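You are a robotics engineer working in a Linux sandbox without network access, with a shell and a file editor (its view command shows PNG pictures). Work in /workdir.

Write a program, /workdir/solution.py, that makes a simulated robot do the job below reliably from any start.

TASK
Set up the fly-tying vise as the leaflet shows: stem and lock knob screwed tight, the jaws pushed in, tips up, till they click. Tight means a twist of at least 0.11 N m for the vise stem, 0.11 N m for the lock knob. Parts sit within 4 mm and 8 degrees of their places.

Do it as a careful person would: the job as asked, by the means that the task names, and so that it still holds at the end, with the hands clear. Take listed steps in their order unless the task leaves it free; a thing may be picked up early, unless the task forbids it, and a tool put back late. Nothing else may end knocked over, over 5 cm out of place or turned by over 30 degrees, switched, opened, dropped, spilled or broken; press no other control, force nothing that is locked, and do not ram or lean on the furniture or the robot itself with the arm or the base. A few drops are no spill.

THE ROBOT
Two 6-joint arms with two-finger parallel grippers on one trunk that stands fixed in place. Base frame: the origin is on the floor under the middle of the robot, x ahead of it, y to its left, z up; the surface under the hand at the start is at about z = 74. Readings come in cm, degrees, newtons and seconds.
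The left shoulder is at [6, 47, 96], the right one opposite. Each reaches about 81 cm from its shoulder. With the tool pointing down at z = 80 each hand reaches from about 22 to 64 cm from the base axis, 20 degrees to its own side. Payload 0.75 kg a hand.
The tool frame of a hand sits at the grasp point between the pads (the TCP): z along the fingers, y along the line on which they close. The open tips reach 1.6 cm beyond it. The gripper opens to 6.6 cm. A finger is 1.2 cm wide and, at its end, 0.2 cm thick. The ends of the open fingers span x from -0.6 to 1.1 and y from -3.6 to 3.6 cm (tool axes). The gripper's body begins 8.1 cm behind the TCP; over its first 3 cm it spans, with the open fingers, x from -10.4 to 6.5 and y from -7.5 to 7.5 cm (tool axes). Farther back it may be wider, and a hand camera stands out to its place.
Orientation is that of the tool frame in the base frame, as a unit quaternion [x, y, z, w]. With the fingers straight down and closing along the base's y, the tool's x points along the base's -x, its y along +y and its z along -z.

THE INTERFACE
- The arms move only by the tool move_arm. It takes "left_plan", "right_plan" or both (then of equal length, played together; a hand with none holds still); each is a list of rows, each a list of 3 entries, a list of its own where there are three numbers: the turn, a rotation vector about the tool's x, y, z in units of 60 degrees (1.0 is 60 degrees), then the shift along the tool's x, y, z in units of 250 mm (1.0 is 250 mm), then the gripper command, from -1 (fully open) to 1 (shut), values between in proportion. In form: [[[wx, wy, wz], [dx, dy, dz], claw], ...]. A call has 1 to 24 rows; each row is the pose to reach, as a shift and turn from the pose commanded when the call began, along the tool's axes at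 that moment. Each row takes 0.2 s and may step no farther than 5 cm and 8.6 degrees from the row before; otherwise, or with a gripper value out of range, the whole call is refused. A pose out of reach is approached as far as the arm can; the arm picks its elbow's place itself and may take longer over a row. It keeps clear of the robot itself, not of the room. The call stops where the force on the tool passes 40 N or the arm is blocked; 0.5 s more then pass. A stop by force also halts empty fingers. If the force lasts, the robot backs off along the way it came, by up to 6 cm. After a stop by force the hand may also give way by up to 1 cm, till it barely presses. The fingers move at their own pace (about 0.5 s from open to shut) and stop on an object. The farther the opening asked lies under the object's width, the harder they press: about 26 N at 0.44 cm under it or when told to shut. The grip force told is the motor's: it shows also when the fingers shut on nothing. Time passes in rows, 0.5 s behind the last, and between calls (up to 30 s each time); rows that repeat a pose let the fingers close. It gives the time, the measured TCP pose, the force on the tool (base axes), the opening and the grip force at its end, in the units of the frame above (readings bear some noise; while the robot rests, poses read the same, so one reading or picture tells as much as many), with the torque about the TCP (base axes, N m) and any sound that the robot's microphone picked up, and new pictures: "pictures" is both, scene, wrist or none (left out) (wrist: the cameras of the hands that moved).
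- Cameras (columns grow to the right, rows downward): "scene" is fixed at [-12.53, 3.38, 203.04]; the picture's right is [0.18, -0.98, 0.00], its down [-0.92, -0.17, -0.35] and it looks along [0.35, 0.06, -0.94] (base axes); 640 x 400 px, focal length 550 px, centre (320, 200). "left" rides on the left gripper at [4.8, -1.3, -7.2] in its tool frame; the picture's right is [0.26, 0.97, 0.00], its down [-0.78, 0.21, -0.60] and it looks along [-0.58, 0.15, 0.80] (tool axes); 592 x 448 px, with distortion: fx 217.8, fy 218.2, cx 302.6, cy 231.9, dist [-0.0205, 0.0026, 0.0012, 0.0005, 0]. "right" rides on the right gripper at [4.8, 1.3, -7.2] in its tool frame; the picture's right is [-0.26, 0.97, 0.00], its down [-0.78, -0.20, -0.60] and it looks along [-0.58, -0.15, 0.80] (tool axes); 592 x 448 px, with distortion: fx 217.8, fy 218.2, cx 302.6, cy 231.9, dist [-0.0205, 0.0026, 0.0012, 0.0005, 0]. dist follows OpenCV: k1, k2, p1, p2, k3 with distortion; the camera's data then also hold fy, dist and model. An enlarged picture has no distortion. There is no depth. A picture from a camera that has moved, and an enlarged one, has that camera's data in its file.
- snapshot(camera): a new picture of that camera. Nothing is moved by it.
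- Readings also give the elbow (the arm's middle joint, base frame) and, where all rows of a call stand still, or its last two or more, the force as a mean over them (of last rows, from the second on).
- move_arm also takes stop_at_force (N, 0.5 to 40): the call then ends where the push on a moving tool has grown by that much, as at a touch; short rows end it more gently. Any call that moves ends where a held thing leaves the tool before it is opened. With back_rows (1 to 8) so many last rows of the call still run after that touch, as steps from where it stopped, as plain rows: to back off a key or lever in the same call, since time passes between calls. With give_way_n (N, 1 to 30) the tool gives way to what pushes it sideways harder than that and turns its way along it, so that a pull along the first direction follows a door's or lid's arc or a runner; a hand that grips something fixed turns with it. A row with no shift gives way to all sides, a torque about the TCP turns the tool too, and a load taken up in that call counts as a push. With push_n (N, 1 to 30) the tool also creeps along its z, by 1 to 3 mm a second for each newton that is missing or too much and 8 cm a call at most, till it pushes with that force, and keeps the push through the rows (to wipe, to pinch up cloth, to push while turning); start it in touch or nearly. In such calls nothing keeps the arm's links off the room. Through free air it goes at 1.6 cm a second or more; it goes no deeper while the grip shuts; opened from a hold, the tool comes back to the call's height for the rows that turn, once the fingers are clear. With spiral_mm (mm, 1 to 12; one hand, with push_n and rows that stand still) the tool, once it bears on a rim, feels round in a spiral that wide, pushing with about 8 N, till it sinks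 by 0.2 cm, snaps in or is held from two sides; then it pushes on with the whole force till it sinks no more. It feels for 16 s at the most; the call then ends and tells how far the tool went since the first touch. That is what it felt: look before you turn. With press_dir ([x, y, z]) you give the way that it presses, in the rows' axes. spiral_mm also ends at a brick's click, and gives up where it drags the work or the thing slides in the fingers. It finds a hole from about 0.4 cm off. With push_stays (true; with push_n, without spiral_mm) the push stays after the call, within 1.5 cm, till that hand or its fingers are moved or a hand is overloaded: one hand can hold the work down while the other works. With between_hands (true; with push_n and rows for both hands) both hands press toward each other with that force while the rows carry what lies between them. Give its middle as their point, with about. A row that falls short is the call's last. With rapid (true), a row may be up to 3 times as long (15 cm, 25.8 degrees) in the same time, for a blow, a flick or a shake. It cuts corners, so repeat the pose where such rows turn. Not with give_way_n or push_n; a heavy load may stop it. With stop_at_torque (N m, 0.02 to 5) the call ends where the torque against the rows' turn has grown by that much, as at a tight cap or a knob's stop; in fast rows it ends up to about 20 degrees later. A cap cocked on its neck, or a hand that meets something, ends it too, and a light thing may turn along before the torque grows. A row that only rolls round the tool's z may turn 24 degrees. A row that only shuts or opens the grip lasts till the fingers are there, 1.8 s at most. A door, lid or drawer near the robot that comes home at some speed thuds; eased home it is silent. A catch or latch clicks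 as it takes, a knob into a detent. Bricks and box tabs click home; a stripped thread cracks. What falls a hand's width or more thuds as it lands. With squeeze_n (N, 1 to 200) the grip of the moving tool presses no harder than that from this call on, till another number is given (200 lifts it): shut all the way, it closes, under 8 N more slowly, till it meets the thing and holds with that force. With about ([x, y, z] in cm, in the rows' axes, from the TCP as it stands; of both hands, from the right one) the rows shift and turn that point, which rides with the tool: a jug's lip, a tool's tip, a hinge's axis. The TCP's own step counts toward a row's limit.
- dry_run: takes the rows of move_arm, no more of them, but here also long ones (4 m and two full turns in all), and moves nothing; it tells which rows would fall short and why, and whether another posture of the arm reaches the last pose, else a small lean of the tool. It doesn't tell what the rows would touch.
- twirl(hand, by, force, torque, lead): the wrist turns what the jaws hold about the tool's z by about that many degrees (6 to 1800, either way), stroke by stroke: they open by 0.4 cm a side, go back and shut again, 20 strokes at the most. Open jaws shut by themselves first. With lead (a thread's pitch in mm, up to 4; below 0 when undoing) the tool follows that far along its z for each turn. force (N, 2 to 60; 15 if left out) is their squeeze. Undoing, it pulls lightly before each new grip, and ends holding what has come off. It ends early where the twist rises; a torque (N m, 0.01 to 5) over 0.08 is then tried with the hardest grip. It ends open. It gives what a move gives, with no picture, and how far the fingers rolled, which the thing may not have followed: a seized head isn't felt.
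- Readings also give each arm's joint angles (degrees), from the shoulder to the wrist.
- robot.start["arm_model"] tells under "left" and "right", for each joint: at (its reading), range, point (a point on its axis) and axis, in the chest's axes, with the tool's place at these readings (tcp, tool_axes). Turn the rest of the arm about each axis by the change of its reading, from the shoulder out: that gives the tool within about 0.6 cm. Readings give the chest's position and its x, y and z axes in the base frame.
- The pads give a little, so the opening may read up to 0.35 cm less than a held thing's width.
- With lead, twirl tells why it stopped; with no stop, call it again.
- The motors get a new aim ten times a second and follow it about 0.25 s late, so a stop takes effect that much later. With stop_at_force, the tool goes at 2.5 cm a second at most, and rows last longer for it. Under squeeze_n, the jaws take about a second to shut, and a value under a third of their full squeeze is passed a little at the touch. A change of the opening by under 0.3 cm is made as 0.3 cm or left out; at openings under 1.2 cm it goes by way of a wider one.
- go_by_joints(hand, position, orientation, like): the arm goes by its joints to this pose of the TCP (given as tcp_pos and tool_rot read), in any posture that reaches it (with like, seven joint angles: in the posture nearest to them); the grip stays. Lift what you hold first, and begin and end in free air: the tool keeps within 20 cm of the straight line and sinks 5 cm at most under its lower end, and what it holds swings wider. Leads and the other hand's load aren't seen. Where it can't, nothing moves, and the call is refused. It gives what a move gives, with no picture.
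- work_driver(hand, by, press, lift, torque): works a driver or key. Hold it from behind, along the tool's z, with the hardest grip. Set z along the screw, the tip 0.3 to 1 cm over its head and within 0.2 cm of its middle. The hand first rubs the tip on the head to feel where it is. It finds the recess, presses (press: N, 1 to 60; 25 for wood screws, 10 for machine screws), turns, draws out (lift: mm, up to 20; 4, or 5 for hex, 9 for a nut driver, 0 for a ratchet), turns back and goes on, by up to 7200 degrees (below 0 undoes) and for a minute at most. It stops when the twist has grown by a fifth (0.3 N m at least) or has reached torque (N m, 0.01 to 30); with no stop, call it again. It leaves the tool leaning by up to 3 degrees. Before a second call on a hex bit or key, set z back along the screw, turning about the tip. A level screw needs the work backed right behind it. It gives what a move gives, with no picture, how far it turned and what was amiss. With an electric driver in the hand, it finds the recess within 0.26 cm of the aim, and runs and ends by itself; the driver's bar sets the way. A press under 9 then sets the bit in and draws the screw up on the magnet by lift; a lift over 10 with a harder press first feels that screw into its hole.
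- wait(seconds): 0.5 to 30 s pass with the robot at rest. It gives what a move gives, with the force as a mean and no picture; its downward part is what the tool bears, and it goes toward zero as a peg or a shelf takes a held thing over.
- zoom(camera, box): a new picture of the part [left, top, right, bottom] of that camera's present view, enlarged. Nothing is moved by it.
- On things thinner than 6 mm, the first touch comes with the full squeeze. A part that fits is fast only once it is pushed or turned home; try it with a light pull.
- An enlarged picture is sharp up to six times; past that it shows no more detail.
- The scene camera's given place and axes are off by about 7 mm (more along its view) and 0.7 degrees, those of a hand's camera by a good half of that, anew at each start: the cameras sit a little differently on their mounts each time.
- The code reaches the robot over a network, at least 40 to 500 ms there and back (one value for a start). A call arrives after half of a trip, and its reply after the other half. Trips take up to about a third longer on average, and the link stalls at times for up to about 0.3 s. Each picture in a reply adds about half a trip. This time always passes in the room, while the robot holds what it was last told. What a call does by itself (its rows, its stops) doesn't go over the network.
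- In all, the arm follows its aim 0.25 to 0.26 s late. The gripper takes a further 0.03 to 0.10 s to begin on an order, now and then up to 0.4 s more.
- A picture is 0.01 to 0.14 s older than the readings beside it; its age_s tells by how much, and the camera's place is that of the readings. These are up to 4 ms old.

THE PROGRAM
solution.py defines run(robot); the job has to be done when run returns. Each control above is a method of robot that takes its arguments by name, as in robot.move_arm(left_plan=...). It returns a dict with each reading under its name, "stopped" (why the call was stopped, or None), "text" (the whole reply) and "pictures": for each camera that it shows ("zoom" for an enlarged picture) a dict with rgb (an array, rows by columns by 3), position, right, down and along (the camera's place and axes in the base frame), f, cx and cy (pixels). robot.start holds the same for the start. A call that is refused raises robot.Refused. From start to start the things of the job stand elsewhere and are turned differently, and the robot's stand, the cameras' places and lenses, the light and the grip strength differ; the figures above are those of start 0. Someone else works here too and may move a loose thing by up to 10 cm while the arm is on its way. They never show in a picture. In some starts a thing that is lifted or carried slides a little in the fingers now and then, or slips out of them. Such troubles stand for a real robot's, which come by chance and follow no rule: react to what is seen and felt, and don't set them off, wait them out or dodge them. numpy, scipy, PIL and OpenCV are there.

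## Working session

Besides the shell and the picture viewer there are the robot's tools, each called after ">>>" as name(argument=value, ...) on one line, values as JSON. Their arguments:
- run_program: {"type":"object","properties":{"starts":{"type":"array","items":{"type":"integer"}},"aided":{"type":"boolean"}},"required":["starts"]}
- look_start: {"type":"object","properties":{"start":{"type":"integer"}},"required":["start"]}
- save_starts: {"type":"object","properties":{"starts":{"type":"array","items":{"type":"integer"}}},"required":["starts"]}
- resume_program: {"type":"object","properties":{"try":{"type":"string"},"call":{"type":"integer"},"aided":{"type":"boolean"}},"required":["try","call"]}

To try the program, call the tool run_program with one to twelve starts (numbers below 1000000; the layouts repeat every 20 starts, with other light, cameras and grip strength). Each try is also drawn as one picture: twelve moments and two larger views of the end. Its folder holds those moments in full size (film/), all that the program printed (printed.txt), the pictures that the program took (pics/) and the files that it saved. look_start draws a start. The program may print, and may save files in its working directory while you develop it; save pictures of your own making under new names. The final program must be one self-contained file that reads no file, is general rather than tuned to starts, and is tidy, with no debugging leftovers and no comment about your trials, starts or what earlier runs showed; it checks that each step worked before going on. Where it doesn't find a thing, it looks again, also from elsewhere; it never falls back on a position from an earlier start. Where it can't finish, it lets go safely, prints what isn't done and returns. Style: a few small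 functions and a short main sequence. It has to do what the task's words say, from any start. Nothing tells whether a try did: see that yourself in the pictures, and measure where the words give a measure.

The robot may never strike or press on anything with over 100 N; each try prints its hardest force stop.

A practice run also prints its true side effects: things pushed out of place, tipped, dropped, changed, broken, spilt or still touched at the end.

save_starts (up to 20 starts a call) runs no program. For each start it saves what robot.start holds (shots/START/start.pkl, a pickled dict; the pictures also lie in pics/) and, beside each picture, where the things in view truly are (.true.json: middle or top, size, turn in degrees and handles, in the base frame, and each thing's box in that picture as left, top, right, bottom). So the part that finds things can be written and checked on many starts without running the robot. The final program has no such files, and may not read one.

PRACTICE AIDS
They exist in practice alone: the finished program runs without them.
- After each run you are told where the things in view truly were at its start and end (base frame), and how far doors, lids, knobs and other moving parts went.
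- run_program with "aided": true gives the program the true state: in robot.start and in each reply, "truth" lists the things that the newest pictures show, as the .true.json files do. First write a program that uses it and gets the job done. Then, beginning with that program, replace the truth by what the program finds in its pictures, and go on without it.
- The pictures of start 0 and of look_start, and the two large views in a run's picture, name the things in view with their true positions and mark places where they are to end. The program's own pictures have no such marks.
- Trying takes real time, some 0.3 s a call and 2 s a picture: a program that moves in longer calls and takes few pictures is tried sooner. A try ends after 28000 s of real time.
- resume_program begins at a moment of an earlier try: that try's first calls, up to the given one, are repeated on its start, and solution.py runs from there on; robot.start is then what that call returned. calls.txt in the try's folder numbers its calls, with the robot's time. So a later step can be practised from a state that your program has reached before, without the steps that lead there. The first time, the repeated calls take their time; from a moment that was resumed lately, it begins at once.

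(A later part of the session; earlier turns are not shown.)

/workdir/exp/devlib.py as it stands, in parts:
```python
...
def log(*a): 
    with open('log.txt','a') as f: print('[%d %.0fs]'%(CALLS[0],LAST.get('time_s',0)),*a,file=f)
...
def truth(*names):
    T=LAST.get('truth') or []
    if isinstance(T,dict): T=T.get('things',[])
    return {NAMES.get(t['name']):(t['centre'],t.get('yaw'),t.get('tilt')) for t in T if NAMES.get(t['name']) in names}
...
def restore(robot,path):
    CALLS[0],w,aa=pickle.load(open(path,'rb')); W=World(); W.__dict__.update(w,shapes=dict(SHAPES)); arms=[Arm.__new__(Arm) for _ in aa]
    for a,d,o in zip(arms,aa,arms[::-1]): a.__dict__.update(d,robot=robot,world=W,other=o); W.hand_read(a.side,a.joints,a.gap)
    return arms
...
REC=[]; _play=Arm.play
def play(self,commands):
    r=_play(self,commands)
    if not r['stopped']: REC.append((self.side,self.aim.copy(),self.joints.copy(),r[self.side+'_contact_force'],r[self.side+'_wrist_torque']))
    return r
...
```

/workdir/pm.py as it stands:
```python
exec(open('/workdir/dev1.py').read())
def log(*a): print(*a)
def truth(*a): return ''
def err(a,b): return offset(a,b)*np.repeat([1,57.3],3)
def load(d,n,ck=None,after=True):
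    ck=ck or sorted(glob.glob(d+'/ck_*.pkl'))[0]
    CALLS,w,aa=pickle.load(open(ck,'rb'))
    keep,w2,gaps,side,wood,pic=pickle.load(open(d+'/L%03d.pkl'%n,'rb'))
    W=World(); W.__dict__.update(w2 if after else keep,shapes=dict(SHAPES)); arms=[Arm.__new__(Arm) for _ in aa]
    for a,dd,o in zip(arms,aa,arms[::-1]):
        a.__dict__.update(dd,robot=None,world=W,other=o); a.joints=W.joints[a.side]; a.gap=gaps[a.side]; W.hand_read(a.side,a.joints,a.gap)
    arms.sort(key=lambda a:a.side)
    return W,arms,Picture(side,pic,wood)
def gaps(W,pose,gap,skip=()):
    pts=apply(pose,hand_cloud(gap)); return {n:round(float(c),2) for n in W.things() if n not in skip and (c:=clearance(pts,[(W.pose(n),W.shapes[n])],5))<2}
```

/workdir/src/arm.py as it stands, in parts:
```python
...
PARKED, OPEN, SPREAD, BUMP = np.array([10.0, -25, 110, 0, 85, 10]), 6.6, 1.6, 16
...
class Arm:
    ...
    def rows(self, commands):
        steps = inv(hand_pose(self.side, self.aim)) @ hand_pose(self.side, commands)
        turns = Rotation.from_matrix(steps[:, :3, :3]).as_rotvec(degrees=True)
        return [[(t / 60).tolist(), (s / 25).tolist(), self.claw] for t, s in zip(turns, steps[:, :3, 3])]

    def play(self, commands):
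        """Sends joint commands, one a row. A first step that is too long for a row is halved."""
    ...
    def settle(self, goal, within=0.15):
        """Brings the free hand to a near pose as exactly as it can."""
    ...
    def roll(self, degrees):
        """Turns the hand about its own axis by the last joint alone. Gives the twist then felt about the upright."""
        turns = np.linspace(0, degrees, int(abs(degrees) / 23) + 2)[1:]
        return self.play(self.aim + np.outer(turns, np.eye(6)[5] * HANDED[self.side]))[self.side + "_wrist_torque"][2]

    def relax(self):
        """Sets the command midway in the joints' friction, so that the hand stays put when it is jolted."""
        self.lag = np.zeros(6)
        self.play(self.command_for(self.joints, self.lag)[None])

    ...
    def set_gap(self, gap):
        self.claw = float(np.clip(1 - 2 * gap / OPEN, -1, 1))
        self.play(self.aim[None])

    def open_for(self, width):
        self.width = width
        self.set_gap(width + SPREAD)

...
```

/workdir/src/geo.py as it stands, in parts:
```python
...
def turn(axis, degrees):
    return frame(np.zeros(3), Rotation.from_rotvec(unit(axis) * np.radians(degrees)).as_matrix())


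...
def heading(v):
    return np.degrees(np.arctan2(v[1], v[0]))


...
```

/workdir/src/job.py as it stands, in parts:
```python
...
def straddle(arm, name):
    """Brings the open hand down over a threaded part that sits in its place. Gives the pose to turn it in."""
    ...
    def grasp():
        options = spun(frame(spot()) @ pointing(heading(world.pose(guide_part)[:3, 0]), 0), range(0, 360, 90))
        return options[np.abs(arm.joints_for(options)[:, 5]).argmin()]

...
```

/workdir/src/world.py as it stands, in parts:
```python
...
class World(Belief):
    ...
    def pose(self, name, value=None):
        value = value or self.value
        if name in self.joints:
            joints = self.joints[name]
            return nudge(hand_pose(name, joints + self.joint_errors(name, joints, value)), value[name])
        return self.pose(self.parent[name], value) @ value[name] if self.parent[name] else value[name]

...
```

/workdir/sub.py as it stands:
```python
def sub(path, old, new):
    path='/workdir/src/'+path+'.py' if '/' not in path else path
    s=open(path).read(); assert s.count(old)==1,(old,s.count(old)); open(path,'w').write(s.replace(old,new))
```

```bash
cd /workdir; ls runs | tail -8; sed -n '/CHECKPOINT stem_/,$p' runs/039_start5/log.txt | grep -v ' look ' | grep -E 'turn|TROUBLE|straddle|tight|CHECKPOINT|!' | cut -c1-170 | head -150
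```

```text
038_start3
038_start5
039_start3
039_start46
039_start48
039_start5
039_start50
039_start52
[18 23s] CHECKPOINT stem_1
[44 90s] CHECKPOINT stem_2
[57 115s] CHECKPOINT stem_in
[60 122s] CHECKPOINT stem_3
[73 149s] straddle [ 0.17  0.03  0.06  0.2  -0.08 -0.04] [ 0.   -0.03 -0.11  0.   -0.15  0.57]  TRUE ped (44.5 13.0 75.4; 3.0) stem [-0.    0.01 11.1 ] yaw 176 tilt 0
[81 160s] turn 213 twist 0.02 idle 0.04 lag -0.6 gap 0.74 z 92.95 [ 0.    0.03 -0.05]
[86 171s] turn 482 twist 0.02 idle 0.04 lag -0.5 gap 0.74 z 92.87 [ 0.19 -0.04 -0.13]
[91 182s] turn 751 twist -0.01 idle 0.04 lag -0.5 gap 0.74 z 92.74 [ 0.18 -0.   -0.26]
[97 194s] turn 1021 twist 0.03 idle 0.04 lag -0.5 gap 0.74 z 92.65 [ 0.16  0.12 -0.36]
[102 205s] turn 1290 twist -0.03 idle 0.04 lag -0.7 gap 0.74 z 92.70 [ 0.17  0.3  -0.31]
[108 216s] turn 1370 twist 0.01 idle 0.04 lag -0.9 gap 0.74 z 92.88 [-0.04  0.36 -0.12]
[109 218s] turn 1384 twist 0.04 idle 0.04 lag -0.5 gap 0.74 z 92.88 [-0.    0.41 -0.13]
[110 219s] turn 1398 twist 0.02 idle 0.04 lag -0.6 gap 0.74 z 92.87 [ 0.04  0.46 -0.13]
[111 220s] turn 1412 twist -0.01 idle 0.04 lag -0.5 gap 0.74 z 92.86 [ 0.09  0.53 -0.14]
[112 221s] turn 1426 twist 0.07 idle 0.04 lag -0.7 gap 0.74 z 92.87 [ 0.13  0.55 -0.13]
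[113 222s] turn 1430 twist 0.09 idle 0.04 lag -0.7 gap 0.74 z 92.89 [ 0.15  0.54 -0.11]
[114 224s] turn 1434 twist 0.13 idle 0.04 lag -0.9 gap 0.74 z 92.88 [ 0.17  0.53 -0.12]
[115 225s] turn 1438 twist 0.14 idle 0.04 lag -0.8 gap 0.74 z 92.89 [ 0.16  0.54 -0.11]
[116 226s] turn 1442 twist 0.17 idle 0.04 lag -0.9 gap 0.78 z 92.88 [ 0.19  0.56 -0.12]
[117 227s] turn 1446 twist 0.16 idle 0.04 lag -0.6 gap 0.78 z 92.89 [ 0.18  0.59 -0.11]
[125 240s] tight stem False True [-0.01  0.    1.79 -0.03  0.01  6.58]  TRUE ped (44.6 13.2 75.4; 4.0) stem [-0.01 -0.02 10.6 ] yaw -173 tilt 0 head [ 9.16 19.29  1.9 ] y
[125 240s] CHECKPOINT stem_4
[125 240s] CHECKPOINT dish_1
[129 252s] TROUBLE the dish is not where it was
[138 269s] CHECKPOINT dish_3
[148 295s] CHECKPOINT dish_4
[159 321s] CHECKPOINT dish_in
[168 340s] CHECKPOINT dish_5
[168 340s] CHECKPOINT sleeve_1
[179 363s] CHECKPOINT sleeve_2
[189 382s] CHECKPOINT sleeve_in
[201 407s] CHECKPOINT sleeve_3
[201 407s] CHECKPOINT cradle_1
[211 431s] CHECKPOINT cradle_2
[221 450s] CHECKPOINT cradle_in
[238 480s] CHECKPOINT cradle_3
[238 480s] CHECKPOINT head_1
[249 506s] CHECKPOINT head_2
[259 528s] CHECKPOINT head_in
[269 544s] CHECKPOINT head_3
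[269 544s] CHECKPOINT knob_1
[280 568s] CHECKPOINT knob_2
[293 594s] CHECKPOINT knob_in
[296 601s] CHECKPOINT knob_3
[310 630s] straddle [-0.06  0.06 -0.13  0.25 -0.01  0.03] [-0.05  0.01 -0.01  0.22 -1.11  0.05]  TRUE ped (44.6 13.2 75.4; 4.0) knob [-0.01 -0.02 19.9 ] yaw 43 tilt 0
[317 640s] turn 128 twist 0.00 idle 0.02 lag -0.7 gap 2.23 z 94.78 [ 0.37  0.21 -0.1 ]
[322 650s] turn 397 twist 0.01 idle 0.02 lag -0.8 gap 2.23 z 94.76 [ 0.31  0.24 -0.12]
[328 664s] turn 667 twist 0.02 idle 0.02 lag -0.6 gap 2.23 z 94.86 [ 0.49  0.52 -0.03]
[334 676s] TROUBLE the hand has been forced off the knob
[343 691s] CHECKPOINT knob_5
[354 715s] straddle [ 0.   -0.02  0.17 -0.36 -0.13 -0.14] [-0.04 -0.01 -0.28 -0.14 -0.37 -0.48]  TRUE ped (45.1 14.1 75.4; 6.0) knob [-0.03 -0.08 19.6 ] yaw -166 tilt 0
[361 724s] turn 796 twist 0.02 idle 0.02 lag -0.3 gap 2.29 z 95.18 [0.15 0.35 0.28]
[366 735s] turn 1065 twist 0.02 idle 0.02 lag -0.6 gap 2.26 z 94.88 [ 0.3   0.28 -0.01]
[372 748s] turn 1335 twist 0.05 idle 0.02 lag -0.6 gap 2.23 z 94.64 [ 0.4   0.54 -0.26]
[377 758s] TROUBLE the grip on the knob has slipped
[385 770s] CHECKPOINT knob_7
[401 804s] straddle [ 0.01 -0.08  0.02 -0.22 -0.23 -0.05] [-0.04  0.02 -0.47 -0.22  0.16  0.27]  TRUE ped (45.2 14.3 75.4; 8.0) knob [-0.04 -0.04 19.4 ] yaw -126 tilt 0
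[408 813s] turn 1465 twist -0.03 idle 0.04 lag -0.9 gap 2.23 z 94.74 [-0.07  0.3  -0.16]
[413 824s] turn 1735 twist -0.03 idle 0.04 lag -0.7 gap 2.23 z 94.94 [0.29 0.15 0.04]
[418 834s] TROUBLE the hand has been forced off the knob
[419 836s]    ! move_arm stopped in row 1 (left hand): the held thing left the tool; the commanded pose is now the measured one ['stopped in row 1 (left hand): the held t
[419 836s] TROUBLE the left arm was stopped: stopped in row 1 (left hand): the held thing left the tool; the commanded pose is now the measured one
[427 849s] CHECKPOINT knob_10
[438 874s] straddle [ 0.07  0.07  0.05  0.02 -0.19 -0.12] [ 0.02  0.02 -0.6  -0.01 -0.05  0.39]  TRUE ped (45.6 15.6 75.4; 17.0) knob [ 0.02 -0.04 19.3 ] yaw 6 tilt 0
[445 883s] turn 1862 twist 0.08 idle 0.03 lag -0.7 gap 2.23 z 94.87 [ 0.34  0.36 -0.04]
[450 893s]    ! move_arm stopped in row 6 (left hand): the held thing left the tool; the commanded pose is now the measured one ['stopped in row 6 (left hand): the held t
[450 893s] TROUBLE the left arm was stopped: stopped in row 6 (left hand): the held thing left the tool; the commanded pose is now the measured one
[476 941s] CHECKPOINT knob_12
[494 981s] straddle [0.01 0.09 0.07 0.05 0.06 0.01] [-0.   -0.01 -0.6   0.31 -0.01 -0.07]  TRUE ped (48.2 19.0 75.4; -14.0) knob [-0.03  0.03 19.3 ] yaw 5 tilt 0
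[501 990s]    ! move_arm stopped in row 5 (left hand): the held thing left the tool; the commanded pose is now the measured one ['stopped in row 5 (left hand): the held t
[501 990s] TROUBLE the left arm was stopped: stopped in row 5 (left hand): the held thing left the tool; the commanded pose is now the measured one
[509 1002s] CHECKPOINT knob_14
[524 1034s] straddle [-0.07 -0.02 -0.04 -0.07  0.02 -0.09] [-0.01  0.01 -0.59  0.04  0.12  0.28]  TRUE ped (49.3 19.7 75.4; -23.0) knob [-0.03  0.03 19.3 ] yaw 3 tilt 0
[531 1043s]    ! move_arm stopped in row 5 (left hand): the held thing left the tool; the commanded pose is now the measured one ['stopped in row 5 (left hand): the held 
[531 1043s] TROUBLE the left arm was stopped: stopped in row 5 (left hand): the held thing left the tool; the commanded pose is now the measured one
[539 1055s] CHECKPOINT knob_16
[554 1088s] straddle [-0.03 -0.02 -0.1   0.02 -0.16  0.15] [ 0.    0.   -0.59  0.25  0.29  0.23]  TRUE ped (49.9 20.0 75.4; -28.0) knob [ 0.02  0.03 19.3 ] yaw 3 tilt 0
[561 1097s]    ! move_arm stopped in row 6 (left hand): the held thing left the tool; the commanded pose is now the measured one ['stopped in row 6 (left hand): the held 
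[561 1097s] TROUBLE the left arm was stopped: stopped in row 6 (left hand): the held thing left the tool; the commanded pose is now the measured one
```

```bash
cd /workdir; cat t_b.py; export OMP_NUM_THREADS=1 OPENBLAS_NUM_THREADS=1; timeout 100 python3 t_b.py runs/039_start5 73 46; timeout 100 python3 t_b.py runs/039_start5 310 26
```

```text
exec(open('/workdir/pm.py').read())
d,n,k=sys.argv[1],int(sys.argv[2]),int(sys.argv[3])
W,arms,p=load(d,n)
R=pickle.load(open(d+'/rec.pkl','rb'))
c=W.pose('head' if len(sys.argv)<5 else 'stem')[:3,3]
i=min(range(len(R)),key=lambda i:np.abs(R[i][2]-arms[0].joints).max() if R[i][0]=='left' else 1e9)
for s,aim,j,f,t in R[i:i+k]:
    P=hand_pose(s,j+W.joint_errors(s,j)); P=nudge(P,W.value[s])
    print(s,np.round(aim-j,2),'j6 %.0f'%j[5],P[:3,3]-c,'in tool',apply(inv(P),c+3.6*Z)[:2],'tilt',P[:2,2]*57.3,'F',f,t)Traceback (most recent call last):
  File "/workdir/t_b.py", line 3, in <module>
    W,arms,p=load(d,n)
             ~~~~^^^^^
  File "<string>", line 8, in load
FileNotFoundError: [Errno 2] No such file or directory: 'runs/039_start5/L073.pkl'
Traceback (most recent call last):
  File "/workdir/t_b.py", line 3, in <module>
    W,arms,p=load(d,n)
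             ~~~~^^^^^
  File "<string>", line 8, in load
FileNotFoundError: [Errno 2] No such file or directory: 'runs/039_start5/L310.pkl'
```

```bash
cd /workdir; ls runs/039_start5/L0[67]*.pkl runs/039_start5/L3[01]*.pkl; export OMP_NUM_THREADS=1 OPENBLAS_NUM_THREADS=1; timeout 100 python3 t_b.py runs/039_start5 72 46 stem; timeout 100 python3 t_b.py runs/039_start5 308 28
```

```text
runs/039_start5/L063.pkl
runs/039_start5/L067.pkl
runs/039_start5/L072.pkl
runs/039_start5/L303.pkl
runs/039_start5/L308.pkl
left [ 0.06 -1.85 -0.63 -0.17 -0.   -0.08] j6 42 [-0.1   0.04 18.79] in tool [-0.16 -0.01] tilt [-0.22 -0.13] F [3.4, -3.8, 0.8] [-0.02, 0.05, 0.06]
left [ 0.36 -1.1   0.79 -0.04 -0.65  0.19] j6 42 [ 0.16 -0.01 16.86] in tool [ 0.17 -0.03] tilt [0.07 0.18] F [0.3, 0.7, 0.6] [-0.01, 0.01, 0.0]
left [-0.02 -1.43 -0.56 -0.2   0.17 -0.01] j6 42 [ 0.14 -0.12 16.84] in tool [0.15 0.13] tilt [ 0.05 -0.06] F [2.1, -1.7, 0.4] [0.03, -0.02, 0.03]
left [-0.03 -1.45 -0.54 -0.13  0.01  0.8 ] j6 71 [ 0.11 -0.08 16.84] in tool [0.06 0.1 ] tilt [-0.03  0.09] F [-0.9, -0.2, -0.1] [-0.03, 0.0, -0.02]
left [-0.02 -1.44 -0.46 -0.1  -0.13 -0.49] j6 62 [ 0.11 -0.05 16.88] in tool [0.09 0.04] tilt [-0.05  0.15] F [-0.7, 0.4, 0.6] [0.02, 0.03, 0.04]
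left [ 0.   -1.45 -0.51 -0.1   0.23 -0.1 ] j6 52 [ 0.21 -0.09 16.85] in tool [0.23 0.14] tilt [ 0.18 -0.04] F [1.2, -1.1, -0.1] [0.02, 0.01, 0.05]
left [ 0.   -1.44 -0.54 -0.09  0.18 -0.39] j6 42 [ 0.19 -0.07 16.85] in tool [0.22 0.07] tilt [0.14 0.  ] F [2.2, -1.0, 0.7] [0.01, 0.03, 0.02]
left [-0.   -1.45 -0.52 -0.09  0.02  0.02] j6 42 [ 0.15 -0.04 16.85] in tool [0.15 0.02] tilt [0.01 0.11] F [0.4, 0.3, 0.4] [-0.05, -0.16, -0.01]
left [ 0.02 -1.41 -0.61 -0.09  0.11  1.2 ] j6 46 [ 0.16 -0.03 16.84] in tool [0.17 0.03] tilt [0.05 0.07] F [1.8, -1.4, 2.9] [0.06, 0.06, -0.3]
left [-0.13 -1.25 -1.04 -0.03 -0.2  -0.62] j6 -164 [-0.12  0.02 16.77] in tool [0.24 0.03] tilt [-0.37  0.48] F [-1.3, 1.8, 5.3] [0.08, 0.05, 0.06]
left [-0.13 -1.22 -1.12 -0.01  0.71 -0.11] j6 -165 [ 0.12 -0.14 16.76] in tool [-0.24 -0.05] tilt [ 0.32 -0.03] F [1.8, -2.0, -0.5] [-0.02, -0.01, 0.04]
left [-0.11 -1.26 -1.01 -0.21  0.23  0.41] j6 105 [-0.02 -0.1  16.78] in tool [-0.1  0. ] tilt [-0.13  0.06] F [-0.5, 0.1, -0.7] [-0.03, 0.04, -0.05]
left [-0.   -1.42 -0.54 -0.03  0.19 -0.04] j6 105 [ 0.03 -0.15 16.77] in tool [-0.14  0.1 ] tilt [-0.   -0.07] F [1.5, -1.0, 0.9] [0.02, 0.0, -0.01]
left [ 0.   -1.43 -0.53 -0.09  0.03 -0.03] j6 105 [-0.03 -0.13 16.77] in tool [-0.15  0.01] tilt [-0.17 -0.02] F [-1.3, 0.2, -0.3] [-0.05, -0.05, 0.01]
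left [ 0.15 -1.21 -1.09 -0.12  0.64 -0.51] j6 -164 [ 0.07 -0.05 16.69] in tool [-0.11 -0.05] tilt [ 0.03 -0.21] F [1.3, -1.6, 0.0] [0.06, 0.1, 0.06]
left [ 0.14 -1.21 -1.05 -0.08  0.39 -0.1 ] j6 -165 [ 0.01  0.   16.71] in tool [ 0.01 -0.01] tilt [-0.12 -0.05] F [-1.4, 0.2, -0.7] [0.0, -0.08, 0.02]
left [ 0.15 -1.18 -1.28 -0.27  0.65  0.9 ] j6 104 [-0.01 -0.05 16.62] in tool [-0.12  0.  ] tilt [-0.18 -0.24] F [0.4, -1.2, -0.2] [0.01, 0.0, -0.02]
left [-0.   -1.45 -0.46  0.01 -0.22 -0.22] j6 104 [-0.05 -0.02 16.63] in tool [-0.1  -0.08] tilt [-0.31 -0.13] F [-2.8, 1.8, -1.0] [0.01, 0.0, 0.06]
left [-0.   -1.14 -1.06 -0.01  0.48 -0.09] j6 104 [-0.02 -0.05 16.61] in tool [-0.13  0.05] tilt [ 0.  -0.4] F [2.6, -1.4, 5.0] [0.13, 0.1, 0.06]
left [ 0.16 -1.24 -0.99 -0.24  0.55 -0.5 ] j6 -164 [ 0.06 -0.01 16.56] in tool [-0.1  -0.12] tilt [-0.11 -0.59] F [0.5, -1.8, 0.0] [0.13, 0.04, 0.03]
left [ 0.16 -1.23 -1.   -0.13  0.63 -0.12] j6 -165 [ 0.1  -0.   16.56] in tool [-0.15 -0.07] tilt [ 0.02 -0.56] F [0.7, -1.5, 0.5] [-0.01, 0.04, 0.05]
left [ 0.13 -1.21 -1.1  -0.12  0.51  0.62] j6 104 [ 0.03  0.02 16.53] in tool [-0.07  0.04] tilt [-0.12 -0.44] F [0.8, -1.8, 0.0] [0.06, 0.02, -0.03]
left [-0.1  -2.13 -1.14 -0.11  0.34  0.05] j6 104 [-0.13 -0.04 16.76] in tool [-0.18 -0.09] tilt [-0.11 -0.35] F [0.6, -0.8, -0.6] [0.02, -0.05, -0.01]
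left [ 0.02 -1.34 -1.08  0.04  0.46  0.  ] j6 104 [-0.14  0.01 16.55] in tool [-0.13 -0.12] tilt [-0.1  -0.32] F [3.3, -1.9, -0.1] [0.02, 0.07, -0.03]
left [ 0.03 -1.35 -1.07  0.23  0.68  0.  ] j6 104 [-0.03  0.02 16.54] in tool [-0.04  0.03] tilt [ 0.19 -0.3 ] F [3.5, -2.6, -1.0] [-0.03, 0.05, 0.03]
left [ 0.19 -1.4  -1.14  0.12  0.77 -0.51] j6 -164 [ 0.04  0.11 16.46] in tool [-0.04  0.05] tilt [ 0.1  -0.37] F [2.8, -1.7, -0.6] [0.06, 0.04, 0.07]
left [ 0.18 -1.39 -1.14  0.09  0.18 -0.02] j6 -165 [-0.13  0.22 16.48] in tool [0.29 0.09] tilt [-0.37 -0.04] F [-1.4, 1.4, -1.3] [-0.01, -0.01, 0.07]
left [ 0.19 -1.36 -0.92 -0.07 -0.02  0.7 ] j6 104 [-0.15  0.17 16.62] in tool [-0.01 -0.28] tilt [-0.43 -0.2 ] F [-0.7, 0.8, -0.4] [0.02, 0.03, -0.02]
left [-0.01 -1.42 -0.57  0.1   0.07 -0.19] j6 104 [-0.13  0.18 16.6 ] in tool [ 0.03 -0.26] tilt [-0.35 -0.14] F [-1.2, 0.5, -0.5] [0.0, -0.01, 0.04]
left [ 0.05 -1.38 -0.6   0.19  0.46 -0.1 ] j6 104 [ 0.03  0.18 16.61] in tool [ 0.11 -0.02] tilt [ 0.02 -0.31] F [2.0, -1.8, 0.1] [-0.04, 0.01, 0.05]
left [ 0.19 -1.24 -1.06  0.09  0.79 -0.71] j6 -164 [ 0.05  0.29 16.51] in tool [0.05 0.19] tilt [-0.02 -0.4 ] F [4.1, -1.4, -0.5] [0.09, 0.02, 0.01]
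left [ 0.18 -1.24 -1.06  0.08  0.7  -0.4 ] j6 -165 [ 0.02  0.3  16.51] in tool [0.1  0.19] tilt [-0.1  -0.36] F [2.3, -1.0, 0.0] [-0.02, -0.02, 0.03]
left [ 0.16 -1.23 -1.19 -0.02  0.55  0.79] j6 104 [-0.1   0.31 16.45] in tool [ 0.14 -0.28] tilt [-0.39 -0.27] F [3.2, -2.9, 0.1] [0.03, 0.0, -0.02]
left [-0.01 -0.77 -1.03 -0.18  0.44  0.15] j6 104 [-0.04 -0.04 16.74] in tool [-0.16  0.02] tilt [-0.05 -0.49] F [-0.6, -0.1, 1.0] [-0.03, 0.0, 0.0]
left [ 0.02 -1.41 -0.56  0.02 -0.43  0.01] j6 104 [-0.15  0.08 16.74] in tool [-0.08 -0.23] tilt [-0.4 -0.2] F [0.8, -0.1, -1.0] [-0.05, 0.0, -0.03]
left [ 0.02 -1.41 -0.57  0.18 -0.15  0.01] j6 104 [-0.04  0.07 16.73] in tool [-0.01 -0.06] tilt [-0.08 -0.23] F [2.3, -1.4, 0.2] [-0.02, 0.01, 0.01]
left [ 0.17 -1.4  -0.66  0.2  -0.83 -0.87] j6 25 [-0.16  0.35 16.7 ] in tool [-0.42 -0.3 ] tilt [-0.67  0.24] F [-1.8, 3.5, 1.5] [0.04, 0.0, 0.05]
left [ 0.2  -1.38 -0.72  0.29 -0.75 -0.48] j6 11 [-0.12  0.4  16.69] in tool [-0.45 -0.27] tilt [-0.57  0.29] F [-1.2, 1.3, 1.7] [0.05, 0.16, 0.08]
left [ 0.23 -1.38 -0.72  0.4  -0.75 -0.57] j6 -3 [-0.08  0.45 16.69] in tool [-0.52 -0.24] tilt [-0.5   0.37] F [0.7, 0.7, 2.0] [0.16, 0.02, 0.06]
left [ 0.33 -1.31 -0.85  0.38 -0.62 -0.48] j6 -17 [-0.03  0.52 16.68] in tool [-0.58 -0.19] tilt [-0.48  0.33] F [0.2, 1.1, 4.4] [0.06, 0.11, 0.03]
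left [ 0.36 -1.34 -0.79  0.4  -0.64 -0.68] j6 -31 [ 0.01  0.54 16.69] in tool [-0.62 -0.09] tilt [-0.45  0.33] F [-0.7, 2.9, 0.8] [0.07, 0.04, 0.11]
left [ 0.35 -1.29 -0.84  0.44 -0.52 -0.68] j6 -35 [ 0.03  0.53 16.71] in tool [-0.59 -0.08] tilt [-0.33  0.29] F [0.1, 1.5, 1.3] [0.08, 0.06, 0.13]
left [ 0.34 -1.29 -0.86  0.47 -0.44 -0.85] j6 -39 [ 0.05  0.52 16.7 ] in tool [-0.57 -0.08] tilt [-0.27  0.27] F [-0.3, 2.0, 1.0] [0.08, 0.06, 0.17]
left [ 0.38 -1.3  -0.82  0.39 -0.5  -0.79] j6 -43 [ 0.05  0.53 16.71] in tool [-0.58 -0.02] tilt [-0.34  0.23] F [-0.9, 3.4, -0.3] [0.06, 0.02, 0.18]
left [ 0.38 -1.29 -0.86  0.46 -0.44 -0.87] j6 -47 [ 0.07  0.55 16.7 ] in tool [-0.61 -0.02] tilt [-0.27  0.27] F [1.4, 1.1, 2.5] [0.03, 0.09, 0.21]
left [ 0.4  -1.29 -0.85  0.46 -0.54 -0.6 ] j6 -51 [ 0.06  0.58 16.71] in tool [-0.65  0.06] tilt [-0.34  0.31] F [-0.7, 1.9, 0.4] [0.0, -0.08, 0.2]
left [ 0.11 -1.76 -0.58 -0.19  0.6   0.16] j6 -37 [ 0.09 -0.04  6.67] in tool [ 0.08 -0.09] tilt [ 0.39 -0.5 ] F [3.8, -3.0, 0.4] [-0.02, 0.02, 0.03]
left [ 0.39 -1.84  0.07 -0.29 -0.23  0.28] j6 -37 [-0.    0.06  4.9 ] in tool [-0.05 -0.01] tilt [ 0.22 -0.26] F [4.4, -3.1, 0.3] [0.02, 0.04, -0.06]
left [-0.07 -0.56 -0.57  0.21  0.08 -0.1 ] j6 -37 [-0.15  0.09  4.43] in tool [-0.12  0.13] tilt [0.02 0.26] F [0.6, -0.9, 0.6] [0.02, 0.0, 0.0]
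left [ 0.03 -1.44 -0.52  0.04 -0.27  0.01] j6 -37 [-0.19  0.17  4.42] in tool [-0.21  0.15] tilt [-0.18  0.46] F [-0.6, 0.2, -0.2] [0.02, 0.02, -0.02]
left [ 0.02 -1.45 -0.5   0.02 -0.14  0.7 ] j6 -8 [-0.16  0.13  4.42] in tool [-0.2   0.04] tilt [-0.08  0.36] F [0.5, 0.1, 0.3] [-0.02, 0.03, -0.03]
left [ 0.04 -1.47 -0.43  0.03 -0.35 -0.4 ] j6 -16 [-0.19  0.18  4.44] in tool [-0.25  0.07] tilt [-0.2   0.46] F [-3.0, 1.1, -1.3] [-0.07, -0.02, 0.02]
left [ 0.03 -1.46 -0.41  0.01 -0.34 -0.5 ] j6 -26 [-0.19  0.16  4.45] in tool [-0.22  0.12] tilt [-0.19  0.43] F [-1.4, 1.5, -0.5] [-0.03, -0.03, 0.0]
left [ 0.01 -1.43 -0.33  0.   -0.39 -0.48] j6 -36 [-0.2   0.13  4.52] in tool [-0.18  0.17] tilt [-0.15  0.39] F [-1.3, 1.6, -0.9] [-0.05, -0.02, 0.05]
left [ 0.19 -1.41 -0.37 -0.   -0.04 -0.11] j6 -37 [-0.01  0.2   4.52] in tool [-0.2  -0.03] tilt [0.11 0.18] F [2.6, -1.7, 2.2] [0.05, 0.02, 0.0]
left [ 0.28 -1.41 -0.41  0.18  0.32 -0.73] j6 -164 [0.18 0.25 4.5 ] in tool [-0.05  0.31] tilt [0.49 0.14] F [4.0, -1.5, 0.1] [0.05, 0.01, 0.02]
left [ 0.27 -1.43 -0.35  0.1  -0.01 -0.29] j6 -165 [0.08 0.28 4.51] in tool [0.06 0.29] tilt [0.2  0.25] F [1.1, -1.5, 0.4] [0.02, -0.03, 0.05]
left [ 0.26 -1.44 -0.3  -0.07 -0.17  0.89] j6 104 [0.   0.25 4.53] in tool [ 0.22 -0.12] tilt [0.   0.18] F [0.2, 0.1, -0.1] [-0.02, -0.03, 0.0]
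left [-0.01 -1.41 -0.56  0.09 -0.13 -0.27] j6 104 [-0.03  0.3   4.53] in tool [ 0.26 -0.16] tilt [-0.05  0.34] F [-0.1, -0.7, -0.1] [0.02, 0.05, -0.01]
left [ 0.01 -1.39 -0.55  0.02  0.07 -0.3 ] j6 104 [0.02 0.25 4.54] in tool [ 0.23 -0.09] tilt [0.07 0.15] F [1.9, -0.7, -0.2] [0.09, 0.05, 0.02]
left [ 0.13 -1.4  -0.65 -0.05  0.3  -0.82] j6 -164 [0.12 0.29 4.48] in tool [0.02 0.31] tilt [0.13 0.02] F [-0.1, -0.1, 0.1] [-0.02, -0.05, 0.03]
left [ 0.13 -1.45 -0.49 -0.14 -0.39 -0.32] j6 -165 [-0.05  0.39  4.52] in tool [0.22 0.33] tilt [-0.39  0.3 ] F [-2.1, 2.3, -1.0] [-0.02, -0.05, 0.02]
left [ 0.12 -1.41 -0.36 -0.02  0.09  0.88] j6 104 [0.14 0.28 4.63] in tool [ 0.32 -0.01] tilt [0.2 0. ] F [0.8, -0.2, 0.6] [0.0, -0.01, -0.03]
left [ 0.05 -1.95 -0.6  -0.09  0.04 -0.09] j6 104 [-0.23  0.21  4.49] in tool [ 0.08 -0.3 ] tilt [-0.16  0.07] F [2.6, -2.3, -0.9] [-0.03, 0.04, 0.01]
left [-0.   -1.45 -0.38 -0.1  -0.23 -0.02] j6 105 [-0.27  0.2   4.53] in tool [ 0.05 -0.34] tilt [-0.32  0.06] F [-1.3, 1.2, -0.5] [-0.01, 0.01, -0.01]
left [ 0.15 -1.47 -0.25 -0.04  0.1  -0.02] j6 105 [-0.05  0.24  4.59] in tool [ 0.19 -0.15] tilt [ 0.08 -0.15] F [1.7, -1.5, 0.1] [0.06, 0.04, 0.03]
left [ 0.57 -1.55 -0.13  0.16  0.2  -0.61] j6 -164 [0.3  0.57 4.58] in tool [-0.03  0.64] tilt [ 0.31 -0.09] F [1.3, 1.1, -0.4] [-0.06, -0.07, 0.04]
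left [ 0.35 -1.56 -0.13  0.17 -0.27 -0.11] j6 -165 [0.04 0.5  4.56] in tool [0.19 0.47] tilt [-0.07  0.21] F [-1.9, 1.3, 0.0] [0.04, -0.07, 0.05]
left [ 0.27 -1.59  0.23  0.08 -0.4   0.89] j6 104 [0.04 0.37 4.73] in tool [ 0.35 -0.14] tilt [0.04 0.02] F [0.0, 0.2, -0.4] [-0.01, 0.0, 0.02]
left [-0.1  -1.31 -0.01 -0.03 -0.17 -0.09] j6 105 [-0.2   0.04  4.68] in tool [-0.06 -0.2 ] tilt [ 0.08 -0.03] F [0.5, -1.5, 1.1] [0.0, 0.04, 0.01]
left [ 0.04 -1.45 -0.45  0.03 -0.31  0.09] j6 104 [-0.24  0.13  4.69] in tool [ 0.01 -0.27] tilt [-0.1   0.15] F [-1.9, 1.0, -0.9] [-0.05, -0.01, 0.02]
left [ 0.05 -1.45 -0.43  0.01 -0.07  0.09] j6 104 [-0.17  0.08  4.71] in tool [-0.01 -0.18] tilt [ 0.09 -0.03] F [1.1, -1.4, -0.3] [0.11, -0.01, 0.02]
left [ 1.2  -1.65  0.02  0.39  0.47 -0.42] j6 -165 [0.84 0.86 4.75] in tool [-0.41  1.15] tilt [ 0.95 -0.18] F [6.2, -2.4, 0.3] [0.04, 0.02, 0.03]
left [ 1.2  -1.66  0.03  0.4   0.48 -0.11] j6 -165 [0.85 0.87 4.75] in tool [-0.41  1.15] tilt [ 0.97 -0.19] F [7.7, -2.4, -1.0] [0.1, 0.19, 0.03]
```

```bash
cd /workdir; cp -r src src_0515; cat sub.py build.py; ls exp; cat exp/none.py; tail -20 exp/$(ls -t exp | head -2 | tail -1); grep -n 'CHECKPOINT knob_3\|CHECKPOINT stem_3' runs/039_start5/log.txt; sed -n '294,299p' runs/039_start5/calls.txt | cut -c1-150
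```

```text
def sub(path, old, new):
    path='/workdir/src/'+path+'.py' if '/' not in path else path
    s=open(path).read(); assert s.count(old)==1,(old,s.count(old)); open(path,'w').write(s.replace(old,new))
import sys
# build.py [final | dev MAIN SECONDS]
PARTS='head geo shapes kin pic est world find arm plan job'.split()
import os
src=''.join(open(f'/workdir/src/{p}.py').read().rstrip('\n')+'\n\n\n' for p in PARTS if os.path.exists(f'/workdir/src/{p}.py')).rstrip('\n')+'\n'
if __name__=='__main__':
    if sys.argv[1]=='final': src=''.join(l for l in src.splitlines(True) if not l.rstrip().endswith('#dev'))
    else:
        src+='\n\n'+open('/workdir/exp/devlib.py').read()+'\n\n'+open(sys.argv[2]).read()+f'''
_run=run
def run(robot):
    import faulthandler,traceback
    faulthandler.dump_traceback_later({int(sys.argv[3])}, exit=True)
    try: _run(Logged(robot))
    except Exception: traceback.print_exc(file=sys.stdout)
    dump(); print("wall",round(time.time()-T0),"cpu",round(time.process_time()))
'''
    open('/workdir/solution.py','w').write(src)
all1.py
cal1.py
devlib.py
fine.py
fine2.py
fric.py
jaws1.py
none.py
reseat.py
stem1.py
stem2.py
stem3.py
stem4.py
stiff.py
survey.py
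survey1.py
survey2.py
t1.py
tw1.py
tw2.py
tw3.py
tw4.py
        step=min(165+sign*arm.aim[5],free-turned)
        twist=arm.roll(-step); turned+=step
        log('unturn %.0f twist %.2f gap %.2f'%(turned,twist,arm.gap))
        if turned>=free-0.01: break
    return turned
def run(robot):
    arms=setup(robot); W=arms[0].world; L=arms[0]
    survey(arms,list(RESTS))
    for _ in range(4):
        if W.parent['stem']!='pedestal': advance(arms,'stem')
    straddle(L,'stem'); see(L,'IN'); home=L.joints
    for k in range(2):
        checkpoint(arms,'t%d'%k)
        tighten(L,'stem'); see(L,'TIGHT')
        unscrew(L,1440+60,home); see(L,'STOP')
        L.set_gap(2.4); L.rest(); L.hold(home,0.7); see(L,'open')
        if k==1:
            L.set_gap(0)
            log('back twist %.2f %.2f'%(L.roll(-4),L.roll(-4))); see(L,'back'); L.roll(8); L.set_gap(2.4); L.rest(); L.hold(home,0.7); see(L,'forth')
    tighten(L,'stem'); see(L,'TIGHT')
37:[60 122s] CHECKPOINT stem_3
197:[296 601s] CHECKPOINT knob_3
294 598.0 s move_arm
295 599.4 s move_arm
296 601.2 s move_arm
297 605.3 s move_arm
298 606.9 s move_arm
299 607.4 s zoom
```

```bash
cd /workdir; python3 - <<'E'
from sub import sub
sub('arm','''    def play(self, commands):''','''    def play(self, commands, **options):''')
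sub('arm','''self.rows(commands)}, pictures="none")''','''self.rows(commands)}, pictures="none", **options)''')
sub('arm','''    def set_gap(self, gap):
        self.claw = float(np.clip(1 - 2 * gap / OPEN, -1, 1))
        self.play(self.aim[None])''','''    def set_gap(self, gap, squeeze=200):
        self.claw = float(np.clip(1 - 2 * gap / OPEN, -1, 1))
        self.play(self.aim[None], squeeze_n=squeeze)''')
E
cat > exp/tw5.py <<'E'
def tr(arm,tag,grasp):
    T=truth('pedestal','knob'); k=T.get('knob'); p=T.get('pedestal')
    log('  %-6s'%tag,'hand',arm.pose[:3,3],'centre in tool',(inv(arm.pose)@grasp)[:2,3],'gap %.2f'%arm.gap,'grip',LAST['left_grip_force'],'F',arm.force,'tq',LAST['left_wrist_torque'][2],'knob',k,'ped',p)
def strokes(arm,grasp,n,way,squeeze,track=True,relax=True):
    log('== strokes',n,way,squeeze,track,relax)
    def feel():
        if track: grasp[:3,3]-=arm.pose[:3,1]*(inv(arm.pose)@grasp)[1,3]
    for i in range(n):
        arm.open_for(2.38)
        arm.roll((-105 if way>0 else 165)+arm.aim[5])
        arm.settle(grasp@turn(Z,heading((inv(grasp)@arm.pose)[:3,0])),0.25)
        arm.relax(); tr(arm,'open',grasp)
        arm.set_gap(0,squeeze); tr(arm,'shut',grasp); feel()
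        if relax: arm.relax()
        arm.roll(270*way); tr(arm,'end',grasp); feel()
    arm.open_for(2.38); tr(arm,'done',grasp)
def run(robot):
    arms=restore(robot,'/workdir/runs/039_start5/ck_knob_3.pkl'); L=arms[0]
    g=straddle(L,'knob')
    strokes(L,g,6,1,200)
    strokes(L,g,5,-1,7)
    strokes(L,g,5,1,7)
    strokes(L,g,5,-1,200,relax=False)
    strokes(L,g,9,1,7,relax=False)
E
python3 build.py dev exp/tw5.py 1500
```

```text
(no output)
```

>>> resume_program(try="039_start5", call=296, aided=true)

```text
start 5: the program ran to its end; ended at 612 s after 4 calls; force stops 0; side effects: none; picture: runs/040_start5/film.png
truly, at the start (base frame, cm): vise pedestal middle [45.2, 12.2, 75.4], turned -1.0 degrees; clippings dish middle [44.3, 41.1, 75.8], turned -80.0 degrees; spacer sleeve middle [51.3, -1.2, 78.0], turned -99.0 degrees; bobbin cradle middle [38.7, 38.4, 77.2], turned -80.0 degrees; rotary head middle [40.9, -6.3, 75.9], turned 71.0 degrees; vise stem middle [48.0, -14.5, 83.8], turned -90.0 degrees; lock knob middle [41.1, -19.5, 74.9], turned 84.0 degrees; vise jaws middle [50.9, 39.9, 77.2], turned 91.0 degrees; vise stem board middle [44.0, -9.5, 75.0], turned -90.0 degrees; vise jaws board middle [44.8, 39.4, 74.9], turned -80.0 degrees; leaflet middle [68.1, 4.5, 87.3], turned -92.0 degrees
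truly, at the end (base frame, cm): vise pedestal middle [44.6, 13.2, 75.4], turned 4.0 degrees; clippings dish middle [44.9, 13.3, 79.6], turned 4.0 degrees; bobbin cradle middle [44.5, 18.0, 89.3], turned -47.0 degrees; rotary head middle [48.7, 14.9, 91.4], turned 151.0 degrees; vise stem middle [48.6, 13.5, 84.6], turned 11.0 degrees; lock knob middle [48.6, 13.5, 93.9], turned -133.0 degrees; vise jaws middle [50.9, 39.9, 77.2], turned 95.0 degrees; vise jaws board middle [44.8, 39.4, 74.9], turned -80.0 degrees
Traceback (most recent call last):
  File "solution.py", line 1965, in run
    try: _run(Logged(robot))
         ~~~~^^^^^^^^^^^^^^^
  File "solution.py", line 1954, in run
    g=straddle(L,'knob')
  File "solution.py", line 1660, in straddle
    arm.open_for(width)
    ~~~~~~~~~~~~^^^^^^^
  File "solution.py", line 1024, in open_for
    self.set_gap(width + SPREAD)
    ~~~~~~~~~~~~^^^^^^^^^^^^^^^^
  File "solution.py", line 1020, in set_gap
    self.play(self.aim[None], squeeze_n=squeeze)
    ~~~~~~~~~^^^^^^^^^^^^^^^^^^^^^^^^^^^^^^^^^^^
TypeError: play() got an unexpected keyword argument 'squeeze_n'
wall 465 cpu 1
```

```bash
cd /workdir; python3 - <<'E'
from sub import sub
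sub('/workdir/exp/devlib.py','''def play(self,commands):
    r=_play(self,commands)''','''def play(self,commands,**k):
    r=_play(self,commands,**k)''')
E
python3 build.py dev exp/tw5.py 1500
```

```text
(no output)
```

>>> resume_program(try="039_start5", call=296, aided=true)

```text
start 5: the program ran to its end; ended at 1011 s after 197 calls; force stops 0; side effects: vise knob is still touched; picture: runs/041_start5/film.png
truly, at the start (base frame, cm): vise pedestal middle [45.2, 12.2, 75.4], turned -1.0 degrees; clippings dish middle [44.3, 41.1, 75.8], turned -80.0 degrees; spacer sleeve middle [51.3, -1.2, 78.0], turned -99.0 degrees; bobbin cradle middle [38.7, 38.4, 77.2], turned -80.0 degrees; rotary head middle [40.9, -6.3, 75.9], turned 71.0 degrees; vise stem middle [48.0, -14.5, 83.8], turned -90.0 degrees; lock knob middle [41.1, -19.5, 74.9], turned 84.0 degrees; vise jaws middle [50.9, 39.9, 77.2], turned 91.0 degrees; vise stem board middle [44.0, -9.5, 75.0], turned -90.0 degrees; vise jaws board middle [44.8, 39.4, 74.9], turned -80.0 degrees; leaflet middle [68.1, 4.5, 87.3], turned -92.0 degrees
truly, at the end (base frame, cm): vise pedestal middle [44.9, 14.0, 75.4], turned 9.0 degrees; clippings dish middle [45.2, 14.1, 79.6], turned 8.0 degrees; spacer sleeve middle [48.9, 14.6, 83.9], turned -155.0 degrees; bobbin cradle middle [44.4, 18.8, 89.3], turned -43.0 degrees; rotary head middle [48.9, 16.0, 91.4], turned 163.0 degrees; vise stem middle [48.9, 14.6, 84.6], turned 15.0 degrees; lock knob middle [48.9, 14.6, 93.3], turned 105.0 degrees; vise jaws middle [50.9, 39.9, 77.2], turned 95.0 degrees; leaflet middle [68.1, 4.5, 87.3], turned -92.0 degrees; vise jaws board middle [44.8, 39.4, 74.9], turned -80.0 degrees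; vise stem board middle [44.0, -9.5, 75.0], turned -90.0 degrees
Traceback (most recent call last):
  File "solution.py", line 1965, in run
    try: _run(Logged(robot))
         ~~~~^^^^^^^^^^^^^^^
  File "solution.py", line 1959, in run
    strokes(L,g,9,1,7,relax=False)
    ~~~~~~~^^^^^^^^^^^^^^^^^^^^^^^
  File "solution.py", line 1950, in strokes
    arm.roll(270*way); tr(arm,'end',grasp); feel()
    ~~~~~~~~^^^^^^^^^
  File "solution.py", line 998, in roll
    return self.play(self.aim + np.outer(turns, np.eye(6)[5] * HANDED[self.side]))[self.side + "_wrist_torque"][2]
           ~~~~~~~~~^^^^^^^^^^^^^^^^^^^^^^^^^^^^^^^^^^^^^^^^^^^^^^^^^^^^^^^^^^^^^^
  File "solution.py", line 1929, in play
    r=_play(self,commands,**k)
  File "solution.py", line 925, in play
    raise Trouble(f"the {self.side} arm was stopped: {reply['stopped']}")
<run_path>.Trouble: the left arm was stopped: stopped in row 12 (left hand): the held thing left the tool; the commanded pose is now the measured one
wall 323 cpu 3
```

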